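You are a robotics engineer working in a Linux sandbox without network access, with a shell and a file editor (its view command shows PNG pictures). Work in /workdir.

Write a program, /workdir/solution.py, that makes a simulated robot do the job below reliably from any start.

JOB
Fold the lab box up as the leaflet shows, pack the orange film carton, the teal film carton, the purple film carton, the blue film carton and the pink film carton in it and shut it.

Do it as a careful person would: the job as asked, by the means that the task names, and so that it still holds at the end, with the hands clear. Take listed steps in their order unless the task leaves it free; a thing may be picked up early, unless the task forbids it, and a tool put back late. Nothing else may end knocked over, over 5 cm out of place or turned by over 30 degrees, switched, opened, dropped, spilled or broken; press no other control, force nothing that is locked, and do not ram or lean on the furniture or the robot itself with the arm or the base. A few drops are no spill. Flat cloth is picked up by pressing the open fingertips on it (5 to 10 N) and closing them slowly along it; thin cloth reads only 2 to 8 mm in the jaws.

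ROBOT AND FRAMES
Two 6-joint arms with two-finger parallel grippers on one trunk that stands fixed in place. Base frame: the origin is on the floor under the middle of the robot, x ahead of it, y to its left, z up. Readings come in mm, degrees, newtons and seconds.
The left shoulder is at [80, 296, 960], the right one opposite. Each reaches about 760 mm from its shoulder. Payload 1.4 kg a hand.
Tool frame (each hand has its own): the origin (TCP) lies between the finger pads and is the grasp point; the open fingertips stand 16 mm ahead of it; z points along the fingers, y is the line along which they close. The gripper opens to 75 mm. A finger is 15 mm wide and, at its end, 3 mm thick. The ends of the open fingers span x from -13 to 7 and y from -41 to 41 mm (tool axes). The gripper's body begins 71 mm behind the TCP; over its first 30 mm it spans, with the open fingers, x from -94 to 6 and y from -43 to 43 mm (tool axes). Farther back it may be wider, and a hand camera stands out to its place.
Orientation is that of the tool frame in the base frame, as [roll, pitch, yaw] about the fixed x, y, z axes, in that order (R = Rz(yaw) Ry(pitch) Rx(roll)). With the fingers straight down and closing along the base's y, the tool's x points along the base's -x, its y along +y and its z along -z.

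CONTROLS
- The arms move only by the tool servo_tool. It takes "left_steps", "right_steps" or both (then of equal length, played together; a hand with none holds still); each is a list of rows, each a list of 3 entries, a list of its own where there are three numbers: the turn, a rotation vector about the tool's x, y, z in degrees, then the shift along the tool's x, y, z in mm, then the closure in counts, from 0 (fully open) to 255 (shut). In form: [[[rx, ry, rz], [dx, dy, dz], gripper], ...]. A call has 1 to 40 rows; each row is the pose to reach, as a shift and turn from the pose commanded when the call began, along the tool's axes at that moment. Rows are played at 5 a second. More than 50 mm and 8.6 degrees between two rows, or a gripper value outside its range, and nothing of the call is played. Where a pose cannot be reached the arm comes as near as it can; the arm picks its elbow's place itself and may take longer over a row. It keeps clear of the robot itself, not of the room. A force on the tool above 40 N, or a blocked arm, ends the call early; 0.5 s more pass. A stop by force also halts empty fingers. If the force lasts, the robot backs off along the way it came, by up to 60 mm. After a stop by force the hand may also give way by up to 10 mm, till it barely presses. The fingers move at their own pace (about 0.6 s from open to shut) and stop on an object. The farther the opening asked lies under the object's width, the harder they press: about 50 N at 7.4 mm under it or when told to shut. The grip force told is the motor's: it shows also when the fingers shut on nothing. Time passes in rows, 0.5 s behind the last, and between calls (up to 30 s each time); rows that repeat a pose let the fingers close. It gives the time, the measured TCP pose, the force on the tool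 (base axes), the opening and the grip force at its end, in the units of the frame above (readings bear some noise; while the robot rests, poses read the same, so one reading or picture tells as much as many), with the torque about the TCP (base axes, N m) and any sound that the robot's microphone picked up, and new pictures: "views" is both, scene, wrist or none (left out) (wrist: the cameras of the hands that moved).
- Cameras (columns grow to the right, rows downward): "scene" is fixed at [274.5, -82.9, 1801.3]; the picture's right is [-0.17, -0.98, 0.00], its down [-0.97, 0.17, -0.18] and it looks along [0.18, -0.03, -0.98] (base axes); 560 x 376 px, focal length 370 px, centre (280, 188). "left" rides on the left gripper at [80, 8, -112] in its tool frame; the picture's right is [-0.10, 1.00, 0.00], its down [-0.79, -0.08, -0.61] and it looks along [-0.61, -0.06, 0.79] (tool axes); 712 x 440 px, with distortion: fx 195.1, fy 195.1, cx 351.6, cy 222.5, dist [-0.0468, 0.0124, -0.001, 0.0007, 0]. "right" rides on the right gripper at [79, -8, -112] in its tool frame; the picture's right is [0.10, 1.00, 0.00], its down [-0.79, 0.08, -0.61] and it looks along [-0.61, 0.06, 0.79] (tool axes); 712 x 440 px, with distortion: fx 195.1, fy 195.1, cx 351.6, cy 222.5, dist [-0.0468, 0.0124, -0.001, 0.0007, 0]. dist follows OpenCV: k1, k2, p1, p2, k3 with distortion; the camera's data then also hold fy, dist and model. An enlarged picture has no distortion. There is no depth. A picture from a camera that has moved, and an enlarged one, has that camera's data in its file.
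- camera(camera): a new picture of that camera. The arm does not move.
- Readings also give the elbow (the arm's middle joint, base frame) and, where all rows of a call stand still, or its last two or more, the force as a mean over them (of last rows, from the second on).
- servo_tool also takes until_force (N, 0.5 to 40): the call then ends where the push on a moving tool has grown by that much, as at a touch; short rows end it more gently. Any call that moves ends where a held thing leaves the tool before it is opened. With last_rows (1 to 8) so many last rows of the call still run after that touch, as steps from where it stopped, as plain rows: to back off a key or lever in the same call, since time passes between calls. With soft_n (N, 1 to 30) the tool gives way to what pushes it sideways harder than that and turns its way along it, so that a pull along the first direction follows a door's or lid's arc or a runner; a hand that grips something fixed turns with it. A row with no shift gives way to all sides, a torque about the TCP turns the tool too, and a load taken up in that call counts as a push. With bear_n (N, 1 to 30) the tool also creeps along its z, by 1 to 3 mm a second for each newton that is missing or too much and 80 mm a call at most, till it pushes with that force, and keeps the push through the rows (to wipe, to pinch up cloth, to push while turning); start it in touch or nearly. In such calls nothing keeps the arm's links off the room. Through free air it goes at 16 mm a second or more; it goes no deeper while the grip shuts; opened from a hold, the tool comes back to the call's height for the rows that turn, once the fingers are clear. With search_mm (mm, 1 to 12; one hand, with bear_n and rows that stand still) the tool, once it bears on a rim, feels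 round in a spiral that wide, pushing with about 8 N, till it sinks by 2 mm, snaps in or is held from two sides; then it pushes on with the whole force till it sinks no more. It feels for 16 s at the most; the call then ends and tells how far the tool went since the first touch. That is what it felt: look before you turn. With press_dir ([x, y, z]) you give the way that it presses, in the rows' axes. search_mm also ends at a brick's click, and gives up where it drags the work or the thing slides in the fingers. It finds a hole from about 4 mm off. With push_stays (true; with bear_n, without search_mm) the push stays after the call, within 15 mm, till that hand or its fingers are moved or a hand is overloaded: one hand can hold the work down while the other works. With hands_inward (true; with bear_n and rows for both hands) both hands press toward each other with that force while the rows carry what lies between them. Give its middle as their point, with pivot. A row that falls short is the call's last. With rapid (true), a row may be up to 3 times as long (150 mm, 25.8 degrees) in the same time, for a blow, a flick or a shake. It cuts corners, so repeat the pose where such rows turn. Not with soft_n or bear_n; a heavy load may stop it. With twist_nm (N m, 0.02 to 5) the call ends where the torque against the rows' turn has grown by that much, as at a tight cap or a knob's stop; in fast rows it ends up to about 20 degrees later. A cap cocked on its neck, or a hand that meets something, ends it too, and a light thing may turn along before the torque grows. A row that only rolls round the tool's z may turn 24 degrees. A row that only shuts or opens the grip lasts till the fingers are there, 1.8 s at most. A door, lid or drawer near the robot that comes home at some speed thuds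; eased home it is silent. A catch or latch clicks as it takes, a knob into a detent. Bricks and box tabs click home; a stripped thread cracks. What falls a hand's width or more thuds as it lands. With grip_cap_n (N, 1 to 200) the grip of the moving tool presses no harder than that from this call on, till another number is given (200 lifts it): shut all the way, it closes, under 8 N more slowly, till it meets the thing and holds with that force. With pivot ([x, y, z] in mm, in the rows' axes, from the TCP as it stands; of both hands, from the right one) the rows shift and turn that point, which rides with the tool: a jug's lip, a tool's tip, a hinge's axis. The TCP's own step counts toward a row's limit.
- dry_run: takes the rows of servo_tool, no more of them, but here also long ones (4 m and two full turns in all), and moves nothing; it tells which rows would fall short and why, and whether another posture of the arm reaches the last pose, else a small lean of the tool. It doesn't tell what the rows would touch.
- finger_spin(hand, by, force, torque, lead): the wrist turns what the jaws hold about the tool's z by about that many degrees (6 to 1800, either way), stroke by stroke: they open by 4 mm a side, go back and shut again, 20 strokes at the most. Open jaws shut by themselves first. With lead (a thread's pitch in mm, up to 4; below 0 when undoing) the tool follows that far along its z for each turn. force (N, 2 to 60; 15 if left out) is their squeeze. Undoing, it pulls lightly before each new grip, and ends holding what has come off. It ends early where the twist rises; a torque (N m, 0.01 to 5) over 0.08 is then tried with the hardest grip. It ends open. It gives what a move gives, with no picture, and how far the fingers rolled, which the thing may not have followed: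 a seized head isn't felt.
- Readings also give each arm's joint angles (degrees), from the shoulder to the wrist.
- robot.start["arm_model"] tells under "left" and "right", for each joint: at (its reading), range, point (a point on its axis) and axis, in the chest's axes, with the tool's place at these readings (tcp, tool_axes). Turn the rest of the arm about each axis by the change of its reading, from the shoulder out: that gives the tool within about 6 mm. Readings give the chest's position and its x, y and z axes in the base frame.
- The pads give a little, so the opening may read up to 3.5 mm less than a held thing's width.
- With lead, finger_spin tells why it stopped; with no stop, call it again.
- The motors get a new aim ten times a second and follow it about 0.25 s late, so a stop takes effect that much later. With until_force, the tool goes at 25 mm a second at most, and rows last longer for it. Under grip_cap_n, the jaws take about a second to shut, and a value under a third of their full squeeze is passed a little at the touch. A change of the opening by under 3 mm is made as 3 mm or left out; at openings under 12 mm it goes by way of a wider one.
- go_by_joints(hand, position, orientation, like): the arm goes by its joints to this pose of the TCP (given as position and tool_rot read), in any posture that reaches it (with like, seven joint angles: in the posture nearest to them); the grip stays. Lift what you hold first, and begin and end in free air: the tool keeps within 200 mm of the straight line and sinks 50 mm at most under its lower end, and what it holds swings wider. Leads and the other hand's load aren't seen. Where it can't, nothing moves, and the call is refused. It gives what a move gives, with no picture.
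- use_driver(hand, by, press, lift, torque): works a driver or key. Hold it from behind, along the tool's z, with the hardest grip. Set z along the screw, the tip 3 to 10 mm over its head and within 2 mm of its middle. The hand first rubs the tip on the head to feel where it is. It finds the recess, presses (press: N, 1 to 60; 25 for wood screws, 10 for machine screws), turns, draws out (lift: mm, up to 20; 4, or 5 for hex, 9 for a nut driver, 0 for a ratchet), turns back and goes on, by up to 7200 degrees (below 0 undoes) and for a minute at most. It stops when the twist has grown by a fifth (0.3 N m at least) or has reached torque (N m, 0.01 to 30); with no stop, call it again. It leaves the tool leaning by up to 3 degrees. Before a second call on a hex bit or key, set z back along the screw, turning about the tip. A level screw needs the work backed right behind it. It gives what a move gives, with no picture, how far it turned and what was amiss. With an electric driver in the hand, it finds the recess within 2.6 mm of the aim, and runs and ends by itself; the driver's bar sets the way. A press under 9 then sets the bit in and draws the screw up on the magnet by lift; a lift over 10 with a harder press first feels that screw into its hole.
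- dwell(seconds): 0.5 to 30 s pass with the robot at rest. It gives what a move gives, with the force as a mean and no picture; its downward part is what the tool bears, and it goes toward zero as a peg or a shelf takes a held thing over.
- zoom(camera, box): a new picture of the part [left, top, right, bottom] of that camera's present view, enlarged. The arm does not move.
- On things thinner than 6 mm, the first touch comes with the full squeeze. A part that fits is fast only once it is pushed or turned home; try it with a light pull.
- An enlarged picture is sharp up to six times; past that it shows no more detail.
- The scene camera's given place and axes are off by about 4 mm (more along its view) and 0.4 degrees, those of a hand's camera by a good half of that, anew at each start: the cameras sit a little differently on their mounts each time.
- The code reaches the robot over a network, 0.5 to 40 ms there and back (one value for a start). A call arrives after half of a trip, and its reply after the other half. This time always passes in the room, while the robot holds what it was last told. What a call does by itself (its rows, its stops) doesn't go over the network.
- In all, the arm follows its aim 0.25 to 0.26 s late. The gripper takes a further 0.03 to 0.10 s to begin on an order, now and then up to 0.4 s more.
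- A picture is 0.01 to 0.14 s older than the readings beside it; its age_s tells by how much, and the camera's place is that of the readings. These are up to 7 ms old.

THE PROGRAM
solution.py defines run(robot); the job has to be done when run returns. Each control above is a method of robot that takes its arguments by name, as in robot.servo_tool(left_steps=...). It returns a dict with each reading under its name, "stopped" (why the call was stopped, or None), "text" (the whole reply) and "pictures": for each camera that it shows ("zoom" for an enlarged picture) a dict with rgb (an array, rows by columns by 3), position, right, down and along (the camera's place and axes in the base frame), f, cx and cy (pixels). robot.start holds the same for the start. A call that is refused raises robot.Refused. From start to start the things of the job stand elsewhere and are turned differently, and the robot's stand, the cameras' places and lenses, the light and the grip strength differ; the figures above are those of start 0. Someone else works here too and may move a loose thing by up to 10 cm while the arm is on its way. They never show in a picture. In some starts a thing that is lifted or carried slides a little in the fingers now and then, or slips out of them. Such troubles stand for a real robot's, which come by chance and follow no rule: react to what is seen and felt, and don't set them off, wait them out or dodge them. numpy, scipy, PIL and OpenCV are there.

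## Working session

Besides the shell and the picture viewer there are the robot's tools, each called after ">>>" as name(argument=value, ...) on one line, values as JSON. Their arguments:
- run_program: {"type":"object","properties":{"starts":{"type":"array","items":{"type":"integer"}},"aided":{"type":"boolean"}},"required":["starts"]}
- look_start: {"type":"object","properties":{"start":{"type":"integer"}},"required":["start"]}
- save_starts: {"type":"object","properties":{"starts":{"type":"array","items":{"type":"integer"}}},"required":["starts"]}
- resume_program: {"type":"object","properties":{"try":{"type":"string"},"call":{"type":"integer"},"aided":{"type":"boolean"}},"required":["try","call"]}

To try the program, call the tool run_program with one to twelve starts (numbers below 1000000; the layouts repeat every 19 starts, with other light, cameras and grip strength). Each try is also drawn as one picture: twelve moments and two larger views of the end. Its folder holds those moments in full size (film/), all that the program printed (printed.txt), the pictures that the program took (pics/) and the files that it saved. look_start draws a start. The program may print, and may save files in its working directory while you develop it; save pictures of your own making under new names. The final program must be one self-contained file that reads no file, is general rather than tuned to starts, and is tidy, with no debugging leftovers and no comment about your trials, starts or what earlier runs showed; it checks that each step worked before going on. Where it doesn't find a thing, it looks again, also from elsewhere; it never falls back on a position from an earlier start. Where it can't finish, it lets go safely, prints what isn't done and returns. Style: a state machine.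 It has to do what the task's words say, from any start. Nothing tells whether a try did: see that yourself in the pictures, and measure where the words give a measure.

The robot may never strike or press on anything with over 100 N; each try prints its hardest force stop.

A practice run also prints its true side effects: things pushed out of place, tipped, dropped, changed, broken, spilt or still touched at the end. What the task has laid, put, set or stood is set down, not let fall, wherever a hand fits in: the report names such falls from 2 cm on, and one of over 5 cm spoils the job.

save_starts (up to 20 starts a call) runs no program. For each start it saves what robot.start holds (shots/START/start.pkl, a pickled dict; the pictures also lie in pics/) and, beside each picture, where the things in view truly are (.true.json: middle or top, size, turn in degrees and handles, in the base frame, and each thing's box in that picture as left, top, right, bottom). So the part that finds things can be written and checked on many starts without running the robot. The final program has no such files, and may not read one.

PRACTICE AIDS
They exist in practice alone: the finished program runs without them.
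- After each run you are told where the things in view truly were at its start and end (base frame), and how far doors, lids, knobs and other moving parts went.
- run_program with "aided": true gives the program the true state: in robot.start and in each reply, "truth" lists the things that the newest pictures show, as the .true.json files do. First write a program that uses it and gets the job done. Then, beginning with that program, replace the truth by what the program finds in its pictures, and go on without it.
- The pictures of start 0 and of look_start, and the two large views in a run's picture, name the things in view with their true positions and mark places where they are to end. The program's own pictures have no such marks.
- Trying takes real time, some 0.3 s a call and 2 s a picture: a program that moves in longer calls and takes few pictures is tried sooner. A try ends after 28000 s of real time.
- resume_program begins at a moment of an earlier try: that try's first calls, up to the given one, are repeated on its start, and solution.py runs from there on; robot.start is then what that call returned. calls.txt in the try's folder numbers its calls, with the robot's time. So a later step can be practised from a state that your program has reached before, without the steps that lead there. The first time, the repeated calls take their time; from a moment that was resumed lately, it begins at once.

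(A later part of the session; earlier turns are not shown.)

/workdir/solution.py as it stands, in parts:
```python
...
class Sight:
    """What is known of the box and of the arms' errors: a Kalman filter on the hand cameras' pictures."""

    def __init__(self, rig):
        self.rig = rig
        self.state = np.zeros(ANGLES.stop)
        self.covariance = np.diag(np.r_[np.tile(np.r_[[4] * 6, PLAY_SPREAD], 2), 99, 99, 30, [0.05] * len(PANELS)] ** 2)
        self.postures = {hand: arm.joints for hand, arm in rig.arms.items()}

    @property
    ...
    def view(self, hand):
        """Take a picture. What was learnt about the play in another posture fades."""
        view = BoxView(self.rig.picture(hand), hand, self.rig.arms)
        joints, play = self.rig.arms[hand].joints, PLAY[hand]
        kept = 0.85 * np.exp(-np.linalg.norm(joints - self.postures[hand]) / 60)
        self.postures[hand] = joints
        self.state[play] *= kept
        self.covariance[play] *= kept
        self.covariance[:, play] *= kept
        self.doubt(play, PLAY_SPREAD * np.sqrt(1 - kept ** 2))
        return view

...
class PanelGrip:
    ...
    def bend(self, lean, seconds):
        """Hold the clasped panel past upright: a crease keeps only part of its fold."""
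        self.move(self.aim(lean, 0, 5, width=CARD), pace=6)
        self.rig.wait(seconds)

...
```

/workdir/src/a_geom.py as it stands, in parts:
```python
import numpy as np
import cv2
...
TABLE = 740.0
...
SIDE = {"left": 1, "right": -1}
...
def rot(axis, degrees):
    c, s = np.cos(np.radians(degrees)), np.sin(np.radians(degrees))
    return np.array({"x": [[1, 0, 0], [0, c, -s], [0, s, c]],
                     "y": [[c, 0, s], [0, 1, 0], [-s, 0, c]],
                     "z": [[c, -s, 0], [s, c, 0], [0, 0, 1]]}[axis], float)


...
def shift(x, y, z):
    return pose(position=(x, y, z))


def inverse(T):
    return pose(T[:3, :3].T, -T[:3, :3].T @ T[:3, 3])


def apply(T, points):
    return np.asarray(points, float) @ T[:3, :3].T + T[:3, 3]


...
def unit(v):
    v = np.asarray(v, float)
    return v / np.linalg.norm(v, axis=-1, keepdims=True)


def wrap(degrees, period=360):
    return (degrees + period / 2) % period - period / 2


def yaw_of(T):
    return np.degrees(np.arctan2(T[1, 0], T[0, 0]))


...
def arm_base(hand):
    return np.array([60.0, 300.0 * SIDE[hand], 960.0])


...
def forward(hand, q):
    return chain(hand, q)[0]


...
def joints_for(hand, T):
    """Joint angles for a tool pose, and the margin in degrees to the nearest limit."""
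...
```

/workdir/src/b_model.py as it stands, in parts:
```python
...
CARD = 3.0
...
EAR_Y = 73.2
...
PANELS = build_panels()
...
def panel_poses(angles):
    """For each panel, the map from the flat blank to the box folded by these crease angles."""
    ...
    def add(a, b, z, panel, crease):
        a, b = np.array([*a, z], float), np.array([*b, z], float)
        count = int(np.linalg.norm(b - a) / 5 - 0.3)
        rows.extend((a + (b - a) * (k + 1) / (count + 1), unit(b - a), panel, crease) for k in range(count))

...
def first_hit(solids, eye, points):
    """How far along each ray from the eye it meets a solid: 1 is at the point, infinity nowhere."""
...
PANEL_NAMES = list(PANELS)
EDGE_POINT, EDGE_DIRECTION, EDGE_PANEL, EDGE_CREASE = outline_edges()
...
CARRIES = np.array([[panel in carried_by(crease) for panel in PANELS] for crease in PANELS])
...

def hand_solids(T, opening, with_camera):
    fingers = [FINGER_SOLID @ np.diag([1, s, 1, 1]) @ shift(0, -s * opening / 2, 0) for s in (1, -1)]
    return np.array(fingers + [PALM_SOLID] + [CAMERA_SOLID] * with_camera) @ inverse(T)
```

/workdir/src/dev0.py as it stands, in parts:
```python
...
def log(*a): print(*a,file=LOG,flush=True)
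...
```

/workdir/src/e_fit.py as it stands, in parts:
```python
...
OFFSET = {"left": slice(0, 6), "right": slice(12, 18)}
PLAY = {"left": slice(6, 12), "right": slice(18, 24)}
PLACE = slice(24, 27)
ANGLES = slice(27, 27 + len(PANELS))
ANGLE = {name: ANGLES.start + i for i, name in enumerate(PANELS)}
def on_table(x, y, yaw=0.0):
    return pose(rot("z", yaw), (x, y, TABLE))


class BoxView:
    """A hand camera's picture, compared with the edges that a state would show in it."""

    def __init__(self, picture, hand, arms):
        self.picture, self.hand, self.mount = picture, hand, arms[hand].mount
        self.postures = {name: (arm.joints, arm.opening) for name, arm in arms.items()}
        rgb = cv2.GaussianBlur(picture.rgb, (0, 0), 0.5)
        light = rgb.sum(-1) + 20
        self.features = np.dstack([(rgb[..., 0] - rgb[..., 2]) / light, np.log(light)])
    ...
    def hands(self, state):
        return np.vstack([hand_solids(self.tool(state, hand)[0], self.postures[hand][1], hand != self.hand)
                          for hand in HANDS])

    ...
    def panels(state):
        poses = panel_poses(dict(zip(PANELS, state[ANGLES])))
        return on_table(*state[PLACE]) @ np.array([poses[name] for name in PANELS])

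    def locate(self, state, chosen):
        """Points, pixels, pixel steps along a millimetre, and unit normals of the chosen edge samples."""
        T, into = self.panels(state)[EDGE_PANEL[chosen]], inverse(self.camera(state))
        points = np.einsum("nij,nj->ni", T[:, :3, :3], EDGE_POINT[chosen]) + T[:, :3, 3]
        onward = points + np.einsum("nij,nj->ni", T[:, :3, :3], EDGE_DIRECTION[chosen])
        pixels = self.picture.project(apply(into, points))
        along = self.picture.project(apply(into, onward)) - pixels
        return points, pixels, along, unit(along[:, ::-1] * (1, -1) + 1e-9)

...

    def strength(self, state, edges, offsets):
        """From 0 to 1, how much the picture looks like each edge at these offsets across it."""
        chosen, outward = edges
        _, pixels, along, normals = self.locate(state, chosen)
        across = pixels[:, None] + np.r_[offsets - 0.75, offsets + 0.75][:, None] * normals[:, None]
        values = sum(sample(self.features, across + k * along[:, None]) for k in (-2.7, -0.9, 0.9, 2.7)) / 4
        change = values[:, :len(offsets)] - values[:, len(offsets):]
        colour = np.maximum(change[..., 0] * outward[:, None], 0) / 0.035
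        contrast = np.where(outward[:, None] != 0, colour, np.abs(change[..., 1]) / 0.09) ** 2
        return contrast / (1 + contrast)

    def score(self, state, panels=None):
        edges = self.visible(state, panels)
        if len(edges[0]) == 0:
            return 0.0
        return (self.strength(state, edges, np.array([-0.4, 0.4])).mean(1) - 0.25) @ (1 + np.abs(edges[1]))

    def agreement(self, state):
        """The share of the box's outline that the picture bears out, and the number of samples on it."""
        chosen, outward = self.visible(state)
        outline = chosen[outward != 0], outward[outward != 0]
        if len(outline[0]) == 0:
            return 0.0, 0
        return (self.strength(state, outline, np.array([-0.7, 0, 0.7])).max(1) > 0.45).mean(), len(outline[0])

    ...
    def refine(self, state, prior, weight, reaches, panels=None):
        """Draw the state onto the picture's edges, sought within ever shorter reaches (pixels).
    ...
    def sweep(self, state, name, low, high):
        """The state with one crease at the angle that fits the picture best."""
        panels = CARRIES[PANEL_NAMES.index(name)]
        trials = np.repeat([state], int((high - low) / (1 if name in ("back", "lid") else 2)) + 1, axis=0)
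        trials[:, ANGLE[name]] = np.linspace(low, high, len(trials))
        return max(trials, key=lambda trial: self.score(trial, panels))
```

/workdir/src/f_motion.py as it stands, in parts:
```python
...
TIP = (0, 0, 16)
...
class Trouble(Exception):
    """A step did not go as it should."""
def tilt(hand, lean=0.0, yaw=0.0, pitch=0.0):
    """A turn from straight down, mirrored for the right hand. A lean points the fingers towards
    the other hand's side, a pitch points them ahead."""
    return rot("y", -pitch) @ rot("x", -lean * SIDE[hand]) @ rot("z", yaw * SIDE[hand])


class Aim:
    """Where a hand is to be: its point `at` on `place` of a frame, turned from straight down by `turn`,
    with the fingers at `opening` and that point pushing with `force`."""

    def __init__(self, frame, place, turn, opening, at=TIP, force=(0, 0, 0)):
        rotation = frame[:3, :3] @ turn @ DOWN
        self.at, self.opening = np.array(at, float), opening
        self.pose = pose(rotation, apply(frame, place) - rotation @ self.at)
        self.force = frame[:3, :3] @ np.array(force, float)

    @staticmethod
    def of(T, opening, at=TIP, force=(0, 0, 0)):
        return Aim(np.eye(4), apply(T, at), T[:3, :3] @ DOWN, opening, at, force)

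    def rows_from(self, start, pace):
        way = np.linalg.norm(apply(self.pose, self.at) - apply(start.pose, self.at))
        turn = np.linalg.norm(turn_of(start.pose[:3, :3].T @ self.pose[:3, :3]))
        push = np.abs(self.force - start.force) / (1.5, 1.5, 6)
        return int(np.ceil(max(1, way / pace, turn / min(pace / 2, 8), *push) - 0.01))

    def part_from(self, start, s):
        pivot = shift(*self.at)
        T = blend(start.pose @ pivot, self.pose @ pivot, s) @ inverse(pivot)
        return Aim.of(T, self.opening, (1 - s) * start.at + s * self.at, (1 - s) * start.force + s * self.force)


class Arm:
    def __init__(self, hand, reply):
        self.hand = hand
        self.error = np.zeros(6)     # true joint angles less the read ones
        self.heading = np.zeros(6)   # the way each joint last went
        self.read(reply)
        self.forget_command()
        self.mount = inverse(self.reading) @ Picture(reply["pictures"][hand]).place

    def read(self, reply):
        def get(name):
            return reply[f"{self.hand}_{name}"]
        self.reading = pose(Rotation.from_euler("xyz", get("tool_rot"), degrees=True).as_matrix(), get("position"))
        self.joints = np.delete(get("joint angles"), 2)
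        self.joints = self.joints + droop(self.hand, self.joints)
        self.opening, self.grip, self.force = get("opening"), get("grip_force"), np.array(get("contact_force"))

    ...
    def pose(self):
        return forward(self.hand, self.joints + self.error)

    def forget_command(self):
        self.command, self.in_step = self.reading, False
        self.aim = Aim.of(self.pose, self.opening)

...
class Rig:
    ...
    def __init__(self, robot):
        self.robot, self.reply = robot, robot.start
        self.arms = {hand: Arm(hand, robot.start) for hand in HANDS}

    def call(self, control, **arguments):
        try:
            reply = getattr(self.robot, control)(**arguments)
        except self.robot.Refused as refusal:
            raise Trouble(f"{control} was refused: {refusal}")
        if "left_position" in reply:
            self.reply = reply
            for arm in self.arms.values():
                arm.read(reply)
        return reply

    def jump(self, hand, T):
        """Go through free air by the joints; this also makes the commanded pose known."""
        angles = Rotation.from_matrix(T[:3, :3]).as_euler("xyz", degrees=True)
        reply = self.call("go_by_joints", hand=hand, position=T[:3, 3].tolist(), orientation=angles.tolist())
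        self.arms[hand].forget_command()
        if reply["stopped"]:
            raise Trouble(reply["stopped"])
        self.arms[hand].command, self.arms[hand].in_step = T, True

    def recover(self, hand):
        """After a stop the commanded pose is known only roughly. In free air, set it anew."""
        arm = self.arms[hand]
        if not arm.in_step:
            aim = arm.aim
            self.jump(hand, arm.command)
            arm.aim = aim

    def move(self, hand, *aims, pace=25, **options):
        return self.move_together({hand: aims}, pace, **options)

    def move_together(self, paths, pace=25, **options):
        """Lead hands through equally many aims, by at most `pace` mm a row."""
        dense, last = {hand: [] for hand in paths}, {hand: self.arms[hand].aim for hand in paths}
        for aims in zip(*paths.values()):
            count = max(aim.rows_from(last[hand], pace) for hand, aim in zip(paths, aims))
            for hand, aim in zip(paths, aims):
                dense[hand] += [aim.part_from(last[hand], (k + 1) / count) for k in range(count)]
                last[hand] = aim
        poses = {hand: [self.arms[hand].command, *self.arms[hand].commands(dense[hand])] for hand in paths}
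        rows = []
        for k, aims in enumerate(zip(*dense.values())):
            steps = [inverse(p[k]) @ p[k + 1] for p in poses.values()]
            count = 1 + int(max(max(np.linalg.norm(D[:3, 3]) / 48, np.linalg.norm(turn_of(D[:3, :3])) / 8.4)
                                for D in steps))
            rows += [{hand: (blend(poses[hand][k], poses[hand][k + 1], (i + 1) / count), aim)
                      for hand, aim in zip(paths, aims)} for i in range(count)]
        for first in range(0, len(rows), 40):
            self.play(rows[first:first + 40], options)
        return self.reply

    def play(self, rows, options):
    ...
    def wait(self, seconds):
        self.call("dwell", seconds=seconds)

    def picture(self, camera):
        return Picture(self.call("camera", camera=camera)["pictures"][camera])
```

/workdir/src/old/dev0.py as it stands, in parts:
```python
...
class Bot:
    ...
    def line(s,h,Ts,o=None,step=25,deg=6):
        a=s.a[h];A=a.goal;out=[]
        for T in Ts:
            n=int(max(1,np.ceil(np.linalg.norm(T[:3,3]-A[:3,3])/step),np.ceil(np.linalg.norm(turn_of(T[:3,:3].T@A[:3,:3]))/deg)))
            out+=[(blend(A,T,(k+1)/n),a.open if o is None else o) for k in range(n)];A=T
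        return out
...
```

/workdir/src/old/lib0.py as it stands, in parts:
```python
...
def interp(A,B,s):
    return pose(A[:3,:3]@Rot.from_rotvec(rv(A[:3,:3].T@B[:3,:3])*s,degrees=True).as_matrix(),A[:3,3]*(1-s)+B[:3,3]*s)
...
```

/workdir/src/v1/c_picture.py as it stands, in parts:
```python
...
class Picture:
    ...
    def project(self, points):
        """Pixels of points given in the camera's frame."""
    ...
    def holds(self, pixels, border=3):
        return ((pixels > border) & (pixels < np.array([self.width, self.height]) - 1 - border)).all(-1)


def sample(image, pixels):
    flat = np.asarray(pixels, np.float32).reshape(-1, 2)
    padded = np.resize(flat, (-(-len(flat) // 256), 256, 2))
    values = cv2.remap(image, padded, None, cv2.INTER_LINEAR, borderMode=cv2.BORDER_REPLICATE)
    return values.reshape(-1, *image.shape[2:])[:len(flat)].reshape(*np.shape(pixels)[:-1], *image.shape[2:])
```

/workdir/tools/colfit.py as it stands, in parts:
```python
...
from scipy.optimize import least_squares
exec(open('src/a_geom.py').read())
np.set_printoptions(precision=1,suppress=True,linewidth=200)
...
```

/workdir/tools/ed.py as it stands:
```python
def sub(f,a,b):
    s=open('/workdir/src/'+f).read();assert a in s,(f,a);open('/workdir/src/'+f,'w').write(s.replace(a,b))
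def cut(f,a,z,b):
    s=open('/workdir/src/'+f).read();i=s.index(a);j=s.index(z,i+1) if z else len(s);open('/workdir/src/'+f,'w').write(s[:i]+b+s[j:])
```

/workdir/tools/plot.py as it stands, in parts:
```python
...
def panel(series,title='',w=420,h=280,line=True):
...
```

```bash
cd /workdir && mkdir -p src/v2 && cp src/*.py src/v2/ && python3 - <<'E'
exec(open('/workdir/tools/ed.py').read())
cut('e_fit.py','    def strength','    def score','''    def strength(self, state, edges, offsets, span=0.75):
        """From 0 to 1, how much the picture looks like each edge at these offsets across it."""
        chosen, outward = edges
        _, pixels, along, normals = self.locate(state, chosen)
        across = pixels[:, None] + np.r_[offsets - span, offsets + span][:, None] * normals[:, None]
        values = sum(sample(self.features, across + k * along[:, None]) for k in (-2.7, -0.9, 0.9, 2.7)) / 4
        change = values[:, :len(offsets)] - values[:, len(offsets):]
        colour, light = np.maximum(change[..., 0] * outward[:, None], 0) / 0.03, np.abs(change[..., 1]) / 0.09
        contrast = np.where(outward[:, None] != 0, colour, light) ** 2
        return contrast / (1 + contrast)

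''')
sub('e_fit.py',"return (self.strength(state, outline, np.array([-0.7, 0, 0.7])).max(1) > 0.45).mean(), len(outline[0])","return (self.strength(state, outline, np.zeros(1), span=1.6) > 0.5).mean(), len(outline[0])")
sub('e_fit.py','''class BoxView:''','''def panel_places(state):
    poses = panel_poses(dict(zip(PANELS, state[ANGLES])))
    return on_table(*state[PLACE]) @ np.array([poses[name] for name in PANELS])


def panel_corners(state):
    return [apply(T, [(x, y, 0) for x, y in panel[3]]) for T, panel in zip(panel_places(state), PANELS.values())]


class BoxView:''')
cut('e_fit.py','    @staticmethod','    def locate','')
sub('e_fit.py','self.panels(state)','panel_places(state)')
sub('f_motion.py','''        self.command, self.in_step = self.reading, False
        self.aim = Aim.of(self.pose, self.opening)''','''        self.command, self.aim = self.reading, Aim.of(self.pose, self.opening)''')
cut('f_motion.py','    def jump','    def move(','''    def jump(self, hand, T):
        """Go through free air by the joints. This also sets the commanded pose, which drifts, anew."""
        angles = Rotation.from_matrix(T[:3, :3]).as_euler("xyz", degrees=True)
        reply = self.call("go_by_joints", hand=hand, position=T[:3, 3].tolist(), orientation=angles.tolist())
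        self.arms[hand].forget_command()
        if reply["stopped"]:
            raise Trouble(reply["stopped"])
        self.arms[hand].command = T

    def travel(self, hand, aim, height=90):
        """Rise to a height over the table, swing across and come down on an aim in free air."""
        arm = self.arms[hand]
        start, end = (raised(hand, a.pose, height) for a in (arm.aim, aim))
        first, last = (joints_for(hand, T)[0] for T in (start, end))
        swing = [forward(hand, q) for q in np.linspace(first, last, int(np.linalg.norm(last - first) / 6) + 2)]
        if arm.aim.force.any():
            self.move(hand, Aim.of(arm.aim.pose, arm.aim.opening))
        self.move(hand, Aim.of(start, arm.aim.opening), *[Aim.of(T, aim.opening) for T in swing[1:]], aim, pace=30)
        self.jump(hand, arm.command)
        arm.aim = aim

    def rest(self, hand, height=90):
        aim = Aim(np.eye(4), (320, 300 * SIDE[hand], TABLE + 190), np.eye(3), 40)
        if not np.allclose(aim.pose, self.arms[hand].aim.pose, atol=0.5):
            self.travel(hand, aim, height)

    def set_jaws(self, hand, opening, rows=4, **options):
        aim = self.arms[hand].aim
        self.move(hand, *[Aim.of(aim.pose, opening, aim.at, aim.force)] * rows, **options)

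''')
sub('f_motion.py','class Arm:','''def raised(hand, T, height):
    """A pose lifted till the fingertips are that high over the table, and drawn in till the arm reaches it."""
    T = shift(0, 0, max(TABLE + height - apply(T, TIP)[2], 0)) @ T
    inward = unit((arm_base(hand) - T[:3, 3]) * (1, 1, 0))
    poses = (shift(*(inward * way)) @ T for way in range(0, 200, 4))
    return next((U for U in poses if joints_for(hand, U)[1] > 2), T)


class Arm:''')
sub('b_model.py','''def hand_solids''','''def any_inside(solids, points, margin=0.0):
    return ((solids[..., :3] @ points.T + solids[..., 3:]).max(1) < margin).any()


def hand_solids''')
sub('a_geom.py','import numpy as np','from itertools import islice, product\n\nimport numpy as np')
E
cat > src/g_sight.py <<'E'


# ---------------------------------------------------------------- top views of the table

CELL = 4.0
GRID = np.dstack(np.broadcast_arrays(*np.meshgrid(np.arange(100, 760, CELL), np.arange(-520, 560, CELL)), TABLE))


def top_view(view, state):
    """For each cell of the table's grid: its pixel in a view, and whether the view shows it."""
    camera = view.camera(state)
    pixels = view.picture.project(apply(inverse(camera), GRID))
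    shown = view.picture.holds(pixels) & (unit(GRID - camera[:3, 3])[..., 2] < -0.3)
    shown[shown] = first_hit(view.hands(state), camera[:3, 3], GRID[shown]) > 1
    return pixels, shown


def footprint(shapes, corner=GRID[0, 0], size=GRID.shape[:2]):
    """The cells under the convex hulls of sets of points."""
    cells = np.zeros(size, np.uint8)
    for points in shapes:
        cv2.fillConvexPoly(cells, cv2.convexHull(np.int32(np.round((np.array(points)[:, :2] - corner[:2]) / CELL))), 1)
    return cells > 0


def widened(cells, distance):
    return cv2.distanceTransform(np.uint8(~cells), cv2.DIST_L2, 5) * CELL <= distance


def seek_box(view, state, yaws):
    """x, y and yaw at which the box best covers the warm colours of a top view."""
    pixels, shown = top_view(view, state)
    warmth, eye = sample(view.features[..., 0].copy(), pixels), view.camera(state)[:3, 3]
    card = np.float32(shown * (np.clip((warmth - np.percentile(warmth[shown], 25)) / 0.12, 0, 1) - 0.5))
    found, trial = [], state.copy()
    for yaw in yaws:
        trial[PLACE][2] = yaw
        shadows = [eye + (corners - eye) * (TABLE - eye[2]) / np.minimum(corners[:, 2:] - eye[2], -20)
                   for corners in panel_corners(trial)]
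        shape = footprint(shadows, state[PLACE] - 100 * CELL, (201, 201))
        pattern = np.float32(shape - 2.0 * (widened(shape, 24) & ~widened(shape, 5)))
        match = cv2.filter2D(card, -1, pattern, borderType=cv2.BORDER_CONSTANT)
        found.append((match.max(), *GRID.reshape(-1, 3)[match.argmax(), :2], yaw))
    return max(found)[1:]


def bare_table(views, things):
    """The cells of the table's top that hold nothing but the given things: the plain area round them."""
    edges, count = np.full(GRID.shape[:2], 0.5), np.full(GRID.shape[:2], 0.5)
    for view, state in views:
        pixels, shown = top_view(view, state)
        shown = ~widened(~shown, 10)
        light = np.log(sample(cv2.GaussianBlur(view.picture.rgb, (0, 0), 0.8), pixels) + 8)
        edges += shown * np.minimum(cv2.morphologyEx(light, cv2.MORPH_GRADIENT, np.ones((3, 3))).max(-1) / 0.4, 1)
        count += shown
    labels = cv2.connectedComponents(np.uint8(~widened(edges > 0.3 * count, 6)))[1]
    plain = labels == np.bincount(labels[widened(things, 50) & ~things & (labels > 0)], minlength=1).argmax()
    return plain | widened(things, 30) & footprint([GRID[plain]])


# ---------------------------------------------------------------- keeping track of the box

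PLAY_SPREAD = np.array([0.15, 0.15, 0.2, 0.4, 0.4, 0.4])


class Sight:
    """What is known of the box and of the arms' errors: a Kalman filter on the hand cameras' pictures."""

    def __init__(self, rig):
        self.rig = rig
        self.state = np.zeros(ANGLES.stop)
        self.covariance = np.diag(np.r_[np.tile(np.r_[[3] * 6, PLAY_SPREAD], 2), 99, 99, 30, [0.05] * len(PANELS)] ** 2)
        self.postures = {hand: arm.joints for hand, arm in rig.arms.items()}

    @property
    def box(self):
        return on_table(*self.state[PLACE])

    @property
    def angles(self):
        return dict(zip(PANELS, self.state[ANGLES]))

    def doubt(self, part, spread):
        index = np.arange(ANGLES.stop)[part]
        self.covariance[index, index] += np.square(spread)

    def expect(self, angles, spread=3.0):
        for name, angle in angles.items():
            self.state[ANGLE[name]] = angle
            self.covariance[ANGLE[name]] = self.covariance[:, ANGLE[name]] = 0
            self.doubt(ANGLE[name], spread)

    def view(self, hand):
        """Take a picture. What was learnt about the play in another posture fades."""
        view = BoxView(self.rig.picture(hand), hand, self.rig.arms)
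        joints, play = self.rig.arms[hand].joints, PLAY[hand]
        kept = 0.85 * np.exp(-np.linalg.norm(joints - self.postures[hand]) / 60)
        self.postures[hand] = joints
        self.state[play] *= kept
        self.covariance[play] *= kept
        self.covariance[:, play] *= kept
        self.doubt(play, PLAY_SPREAD * np.sqrt(1 - kept ** 2))
        return view

    def fit(self, view, prior, moved, loose):
        """First the panels whose angles are known, then each loose one, then all together."""
        covariance = self.covariance.copy()
        covariance[PLACE, PLACE] += np.diag([moved, moved, moved / 3]) ** 2
        weight, firm = np.linalg.inv(covariance), ~CARRIES[[PANEL_NAMES.index(name) for name in loose]].any(0)
        unsure = max(moved, 10 * covariance[OFFSET[view.hand], OFFSET[view.hand]].max() ** 0.5) > 9
        state = view.refine(prior, prior, weight, (30, 18) * bool(unsure) + (9, 4.5, 2.5), firm)[0]
        for name, (low, high) in loose.items():
            state = view.sweep(state, name, low, high)
        state, information = view.refine(state, prior, weight, (2.5, 1.5))
        return (*view.agreement(state), state, information)

    def look(self, hand, loose=None, moved=3.0, turned_by=30):
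        """Fit the box to a new picture. `loose` gives the range of each crease that was worked on, `moved` how far
        the box may have gone. If it is not about there, it is sought all over the table.
        Returns the view, or None if it does not show the box."""
        view, loose = self.view(hand), loose or {}
        for name, (low, high) in loose.items():
            self.expect({name: (low + high) / 2}, (high - low) / 2)
        fits = [self.fit(view, self.state, moved, loose)]
        if fits[0][0] < 0.7:
            elsewhere = self.state.copy()
            elsewhere[PLACE] = seek_box(view, elsewhere, elsewhere[PLACE][2] + np.arange(-turned_by, turned_by + 1, 5))
            fits.append(self.fit(view, elsewhere, 60, loose))
        share, count, state, information = max(fits, key=lambda fit: fit[0])
        self.last = view, state
        if share < 0.55 or count < 20:
            return None
        self.state, self.covariance = state, np.linalg.inv(information)
        self.rig.arms[hand].error = state[OFFSET[hand]] + 0.6 * state[PLAY[hand]]
        return view

    def edge_points(self):
        T = panel_places(self.state)[EDGE_PANEL]
        return np.einsum("nij,nj->ni", T[:, :3, :3], EDGE_POINT) + T[:, :3, 3]
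E
```

```text
(no output)
```

```bash
cd /workdir && cat > src/k_fold.py <<'E'


# ---------------------------------------------------------------- folding

class PanelGrip:
    """A hand that straddles a flat panel: the inner fingertip by its crease, the outer one at its edge.
    The frame stands on the table under the crease, with x towards the edge. A lean is towards -x."""

    PRESS = 25

    def __init__(self, rig, hand, frame, length, yaw):
        self.rig, self.hand, self.frame, self.length, self.yaw = rig, hand, frame, length, yaw
        self.arm, self.x = rig.arms[hand], -8.0

    def aim(self, lean, opening, press=0, up=0, width=None):
        at = (0, np.sign(self.yaw) * ((width or opening) / 2 + 1.5), TIP[2])
        return Aim(self.frame, (self.x, 0, CARD + up), rot("y", -lean) @ rot("z", self.yaw), opening, at, (0, 0, -press))

    def move(self, *aims, **options):
        self.rig.move(self.hand, *aims, **options)

    def stroke(self, angle, most):
        """Pinch the panel, which rests at `angle`, and roll over the inner tip, so that the outer one lifts the edge."""
        span, lean = self.length * np.cos(np.radians(angle + 6)), -3 if angle < 5 else -1.5
        wide, opening = span + 16, span + 1
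        self.rig.travel(self.hand, self.aim(-3, wide, up=self.length))
        self.move(self.aim(-3, wide, up=8), self.aim(-3, wide, 4, up=-2), self.aim(-3, wide, 10),
                  self.aim(lean, wide, self.PRESS), pace=7)
        self.x = -6.0
        try:
            self.move(*[self.aim(lean, opening + gap, self.PRESS) for gap in (10.5, 7, 3.5, 0, 0)])
            if self.arm.grip < (9 if angle < 7 else 20):
                opening -= 3.2
                self.move(*[self.aim(lean + 1, opening, self.PRESS)] * 2)
            for lean, seconds in ((15, 3), (24, 7)) if angle < 7 else ((22, 3), (most, 8)):
                self.move(self.aim(lean, opening, self.PRESS, width=span), pace=2.4)
                self.rig.wait(seconds)
            self.move(self.aim(lean, opening + 5, 6))
        except Trouble:
            lean = np.degrees(np.arcsin((inverse(self.frame) @ self.arm.pose)[0, 2]))
        self.move(self.aim(lean, span + 12), self.aim(lean, wide, up=12), self.aim(0, wide, up=12))


def about(angle, below, above):
    return angle - below, angle + above


class Folder:
    """The moves that fold the box. Places are in the box's frame."""

    # For each hand: where it looks from, as place, lean and yaw.
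    VIEWS = {("left", "tray"): ((0, 100, 90), 15, -90), ("right", "tray"): ((0, -100, 90), 15, -90),
             ("left", "front"): ((40, 150, 80), 30, 0), ("right", "wing"): ((0, -180, 100), 15, -90),
             ("right", "flap"): ((30, -290, 70), 35, 0), ("left", "lid"): ((0, 20, 110), 25, -40)}
    # For each panel that is lifted off the table: its length, the place along the crease, the hand's yaw, the view.
    FLAT = {"side": (47.7, 0, -90, "tray"), "wing": (39.1, -212, 90, "wing"), "flap": (39.1, -10, 0, "flap"),
            "rim": (52.2, -12, 0, "front")}

    def __init__(self, rig, sight):
        self.rig, self.sight = rig, sight

    def angle(self, name):
        return self.sight.angles[name]

    def aim(self, hand, place, lean=0, yaw=0, opening=0, at=TIP, force=(0, 0, 0)):
        return Aim(self.sight.box, place, tilt(hand, lean, yaw), opening, at, force)

    def crease(self, name, along):
        _, point, axis, _ = PANELS[name]
        outward = np.degrees(np.arctan2(axis[0], -axis[1]))
        return self.sight.box @ pose(rot("z", outward), (*(point + along * np.abs(axis)), 0)), outward

    def inspect(self, hand, view, loose=None, moved=3.0):
        """Look at the box; if that fails, again from farther off."""
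        place, lean, yaw = self.VIEWS[hand, view]
        for up, turn in ((0, 0), (40, 25), (90, 0)):
            self.rig.travel(hand, self.aim(hand, np.add(place, (0, 0, up)), lean, yaw + turn))
            if self.sight.look(hand, loose, moved):
                return
        raise Trouble("the box is not to be seen")

    def hold(self, hand, place, lean, yaw, force=20):
        """Pin the box to the table with shut fingers."""
        def above(up, press=0):
            return self.aim(hand, np.add(place, (0, 0, up)), lean, yaw, force=(0, 0, -press))

        self.rig.travel(hand, above(70))
        self.sight.look(hand)
        self.rig.move(hand, above(70), above(12), pace=15)
        self.rig.move(hand, above(-2, 4), above(0, force), above(0, force), pace=6)

    def carry(self, x, y):
        """Move the tray by its front wall."""
        def grip(frame, z, opening):
            return Aim(frame, (0, 73, z), np.eye(3), opening)

        goal = on_table(x, y)
        self.rig.rest("right")
        for _ in range(4):
            self.inspect("left", "front", moved=6)
            box = self.sight.box
            if np.linalg.norm((box - goal)[:2, 3]) < 9 and abs(yaw_of(box)) < 3:
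                return
            self.rig.travel("left", grip(box, 70, 35))
            self.rig.move("left", grip(box, 15, 35), *[grip(box, 15, 0)] * 5, pace=12)
            self.rig.move("left", grip(box, 17, 0), grip(goal, 17, 0), grip(goal, 15, 0), pace=8)
            self.sight.state[PLACE] = x, y, 0
            self.rig.set_jaws("left", 35)
        raise Trouble("the tray could not be moved")

    def stroke(self, hand, name, angle, most=35):
        length, along, yaw, _ = self.FLAT[name.split()[-1]]
        frame, outward = self.crease(name, along)
        PanelGrip(self.rig, hand, frame, length, wrap(yaw - outward)).stroke(angle, most)

    def lift(self, hand, name):
        """Work a flat panel up, stroke by stroke, till a fingertip fits under it."""
        for _ in range(7):
            if self.angle(name) > 30:
                return
            self.stroke(hand, name, max(self.angle(name), 0))
            self.inspect(hand, self.FLAT[name.split()[-1]][3], {name: about(self.angle(name), 6, 30)})
        raise Trouble(f"the {name} does not come up")

    def lay_over(self, name, yaw, top, press):
        """Get the right hand under a lifted panel and lay it over to `top` degrees for a while."""
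        length, along, _, view = self.FLAT[name.split()[-1]]
        frame, outward = self.crease(name, along or -20)
        turn = rot("z", -outward) @ tilt("right", 20, yaw)

        def low(x, z, push=0):
            return Aim(frame, (x, 0, z), turn, 0, force=(-push, 0, 0))

        def on(angle, push=0, up=0):
            place = rot("y", -angle) @ (length - 10, 0, -1.5) + (4 * np.sin(np.radians(angle)), 0, 1.5 + up)
            return Aim(frame, place, turn, 0, force=rot("y", -angle) @ (0, 0, push))

        edge = length * np.cos(np.radians(min(self.angle(name), 80)))
        self.rig.travel("right", low(edge + 20, 60))
        under = [low(edge + 20, 8), low(edge + 6, 8, 2), low(length * 0.55, 16, 4)]
        self.rig.move("right", *(under if self.angle(name) < 60 else [on(50)]),
                      *[on(angle, np.interp(angle, (110, 140), (3, press))) for angle in np.linspace(80, top, 14)], pace=5)
        self.rig.wait(12)
        self.rig.move("right", on(top - 10), on(top * 0.75), on(top * 0.6, up=3), on(top * 0.45, up=3),
                      on(top * 0.3, up=15), pace=8)
        self.inspect("right", view, {name: (self.angle(name) - 10, 115)})

    def set_crease(self, name, least, top, bend):
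        """A crease keeps about two thirds of its fold: bend(top) ever farther till it rests at `least` or more."""
        for _ in range(4):
            before = self.angle(name)
            if before >= least:
                return
            bend(top)
            if self.angle(name) > least - 30:
                top += np.clip((least + 3 - self.angle(name)) / 0.65, 5, 18)
            if least - 6 < self.angle(name) < before + 1:
                return
        if self.angle(name) < least - 6:
            raise Trouble(f"the {name} springs back to {self.angle(name):.0f} degrees")

    def swing_ear(self, hand, name, top):
        """Push an ear round to `top` degrees for a while."""
        side = PANELS[name][0]
        spot = np.sign(PANELS[name][3][0]) * (110, EAR_Y + 38)

        def on(angle, push=0, up=0):
            ear = panel_poses({side: self.angle(side), name: angle})[name]
            return self.aim(hand, apply(ear, (*spot, 0)) + (0, 0, up), 15, 65, 0, (7, 0, 16), ear[:3, 2] * push)

        first = self.angle(name) - 45
        self.rig.travel(hand, on(first, up=45))
        self.rig.move(hand, *[on(angle, max(angle, 0) / 60 * (angle > first)) for angle in np.linspace(first, top, 14)], pace=12)
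        self.rig.wait(9)
        self.rig.move(hand, *[on(angle) for angle in np.linspace(top, 40, 8)], pace=15)
        self.inspect(hand, "tray", {side: about(self.angle(side), 24, 12), name: (first + 35, 116)})

    def nudge_side(self, hand, name):
        """Push a side that has sagged outward a little past upright."""
        def at(x, z):
            return self.aim(hand, (np.sign(PANELS[name][1][0]) * x, 30 * SIDE[hand], z), 25, 70)

        self.rig.travel(hand, at(115, 70))
        self.rig.move(hand, at(115, 36), at(74, 36), at(74, 36), at(105, 36), pace=7)
        self.inspect(hand, "tray", {name: (60, 105)})

    def roll_front(self):
        """Raise the front wall, fold its inner half over the ears and press the tabs into the floor.
        Returns whether they were heard to click."""
        def rolling(y, z, lean, opening, inward, down):
            return self.aim("left", (-34, y, z), lean, 0, opening, (0, -opening / 2, 16), (0, -inward, -down))

        def astride(z, opening, down=0):
            return self.aim("left", (-34, 73, z), opening=opening, force=(0, 0, -down))

        def go(aims, **options):
            """A panel that snaps away from a finger stops both arms; then take the work up again."""
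            try:
                self.rig.move("left", *aims, pace=4, **options)
            except Trouble:
                self.rig.move_together({"left": aims[-1:], "right": [holding]}, pace=4)

        way = np.array([(192, 4, 45, 0, 0, 0), (161, 4, 45, 0, 0, 0), (146, 35, 45, 0, 1, -1), (120, 55, 35, 0, 2, -1),
                        (85, 66, 25, 38, 3, 0), (62, 66, 25, 38, 5, 3), (58, 50, 25, 38, 3, 20), (45, 45, 20, 38, 0, 5),
                        (42, 35, 10, 38, 0, 5), (42, 20, 0, 38, 0, 5), (58, 20, 0, 22, 0, 4)], float)
        holding, clicks = self.rig.arms["right"].aim, self.rig.clicks
        self.rig.travel("left", rolling(192, 30, 45, 0, 0, 0))
        for a, b in zip(way, way[1:]):
            count = int(max(np.linalg.norm((b - a)[:2]) / 6, abs(b - a)[3] / 4, 1))
            go([rolling(*point) for point in np.linspace(a, b, count + 1)])
        go([astride(25, 14)] * 2)
        for cap in (12, 20, 30):
            go([astride(25, 0)] * 6, grip_cap_n=cap)
            for down in (10, 17, 24):
                if self.rig.clicks == clicks:
                    go([astride(22, 0, down)] * 3)
            go([astride(18, 22)] * 3 + [astride(25, 22)], grip_cap_n=200)
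            if self.rig.clicks > clicks:
                break
        self.rig.set_jaws("left", 40)
        return self.rig.clicks > clicks

    def bend_back_wall(self):
        """Pinch the near wing, lift the lid by it and stand the back wall up for a while."""
        def wing(back, lid, opening, up=0, push=0):
            frame = self.sight.box @ panel_poses({"back": back, "lid": lid - back})["lid"]
            return Aim(frame, (-76, -185, 15 + up), tilt("right", 48, -90), opening, force=rot("x", lid - back) @ (0, 0, push))

        back, lid = self.angle("back"), self.angle("back") + self.angle("lid")
        self.hold("left", (35, 15, CARD), 38, -45, 28)
        self.rig.travel("right", wing(back, lid, 24, up=55))
        self.rig.move("right", wing(back, lid, 24), *[wing(back, lid, 0)] * 4, pace=10)
        if not 1 < self.rig.arms["right"].opening < 8:
            raise Trouble("the wing was missed")
        self.rig.move("right", *[wing(back, angle, 0) for angle in np.linspace(lid, 60, 7)], pace=8)
        self.rig.move("right", *[wing(angle, 60, 0, push=5) for angle in np.linspace(back, 90, 7)[1:]], pace=5)
        self.rig.wait(10)
        self.rig.move("right", wing(70, 60, 0), wing(45, 60, 0), pace=6)
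        self.rig.rest("left")
        self.rig.move("right", *[wing(45, 60, 24)] * 3, wing(45, 60, 24, up=40), pace=10)
        self.rig.move("right", Aim.of(shift(-35, 0, 0) @ self.rig.arms["right"].aim.pose, 24),
                      self.aim("right", (-110, -230, 160), 10, -60))
        self.rig.rest("right", OVER_LID)
        self.sight.expect({"lid": 0})
        self.inspect("left", "lid", {"back": (0, 70), "lid": (-15, 30)})

    def on_lid(self, back, lid, lean, opening, push=0, pull=0, off=0):
        """The right hand with its upper fingertip on the lid; the lower one backs the back wall up."""
        panel = panel_poses({"back": back, "lid": lid})["lid"]
        return self.aim("right", apply(panel, (0, -184.3, -1 - off)), lean, 0, opening, (0, opening / 2 + 1.5, 16),
                        panel[:3, :3] @ (0, -pull, push))

    def bring_lid_over(self):
        """Swing the lid up and over till it stands ajar. Returns the lid angle at which the right hand aims."""
        self.hold("left", (0, 68, 49), 45, 0, 18)
        self.rig.travel("right", self.aim("right", (0, -310, 100), 50), OVER_LID)
        self.rig.move("right", self.aim("right", (0, -275, 55), 55), self.on_lid(self.angle("back"), 0, 55, 0, off=15), pace=15)
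        way = np.array([(55, 8, 55, 0, 0, 0), (80, 18, 50, 40, 1, 0), (90, 30, 45, 74, 2, 1), (90, 45, 42, 74, 4, 2),
                        (90, 60, 39, 74, 5, 1)], float)
        self.rig.move("right", *[self.on_lid(*point) for a, b in zip(way, way[1:]) for point in np.linspace(a, b, 9)], pace=6)
        self.rig.move("left", self.aim("left", (0, 68, 49), 45), self.aim("left", (0, 72, 62), 45),
                      self.aim("left", (0, 115, 75), 35), pace=10)
        self.rig.travel("left", self.aim("left", (0, 125, 85), 35))
        self.sight.expect({"back": 90})
        aimed = 60
        for _ in range(5):
            if not self.sight.look("left", {"lid": (30, 85), "flap": about(self.angle("flap"), 12, 12)}):
                raise Trouble("the lid is not to be seen")
            if self.angle("lid") > 62:
                break
            aimed += 0.8 * (65 - self.angle("lid"))
            self.rig.move("right", self.on_lid(90, aimed, 39, 74, 5, 1), pace=4)
        self.rig.move("right", self.on_lid(90, aimed, 39, 74))
        return aimed

    def tuck_flap(self, aimed):
        """Bend the flap in with a fingertip and lower the lid till the flap is behind the front wall."""
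        def tip(y, z):
            return self.aim("left", (0, y, z), 25, 0, 50, (0, 25, 16))

        def on_flap(lid, flap, push=0):
            panel = panel_poses({"back": 90, "lid": lid, "flap": flap})["flap"]
            return self.aim("left", apply(panel, (0, -293, -2)), 25, 0, 50, (0, 25, 16), panel[:3, 2] * push)

        lid = self.angle("lid")
        self.rig.move("left", tip(150, 95), tip(110, 110))
        self.rig.move("left", on_flap(lid, 30), on_flap(lid, 70), on_flap(lid, 90, 2), on_flap(lid, 115, 4), pace=3)
        self.sight.look("left", {"lid": (55, 90), "flap": (50, 125)})
        self.rig.move_together({"left": [on_flap(79, 115, 4)], "right": [self.on_lid(90, aimed + 80 - lid, 37, 74, 3, 1)]}, pace=3)
        self.sight.look("left", {"lid": (55, 90), "flap": (50, 125)})
        self.rig.move("left", tip(66, 58), tip(100, 80), tip(150, 90), pace=6)
        self.sight.look("left", {"lid": (55, 98), "flap": (30, 125)})

    def press_lid(self):
        self.rig.move("right", self.on_lid(90, 90, 28, 74, 7), pace=3)
        self.rig.wait(10)
        self.rig.move("right", self.on_lid(90, 90, 28, 74), self.on_lid(90, 90, 20, 74, off=10),
                      self.on_lid(90, 90, 20, 74, off=80), pace=5)


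OVER_LID = 190
E
python3 - <<'E'
exec(open('/workdir/tools/ed.py').read())
sub('f_motion.py','self.robot, self.reply = robot, robot.start','self.robot, self.clicks = robot, 0')
sub('f_motion.py','''            self.reply = reply
''','''            self.clicks += sum(line.count("click") for line in reply["text"].splitlines() if line.startswith("heard"))
''')
sub('f_motion.py','''        return self.reply
''','')
sub('f_motion.py','return self.move_together','self.move_together')
E
```

```text
(no output)
```

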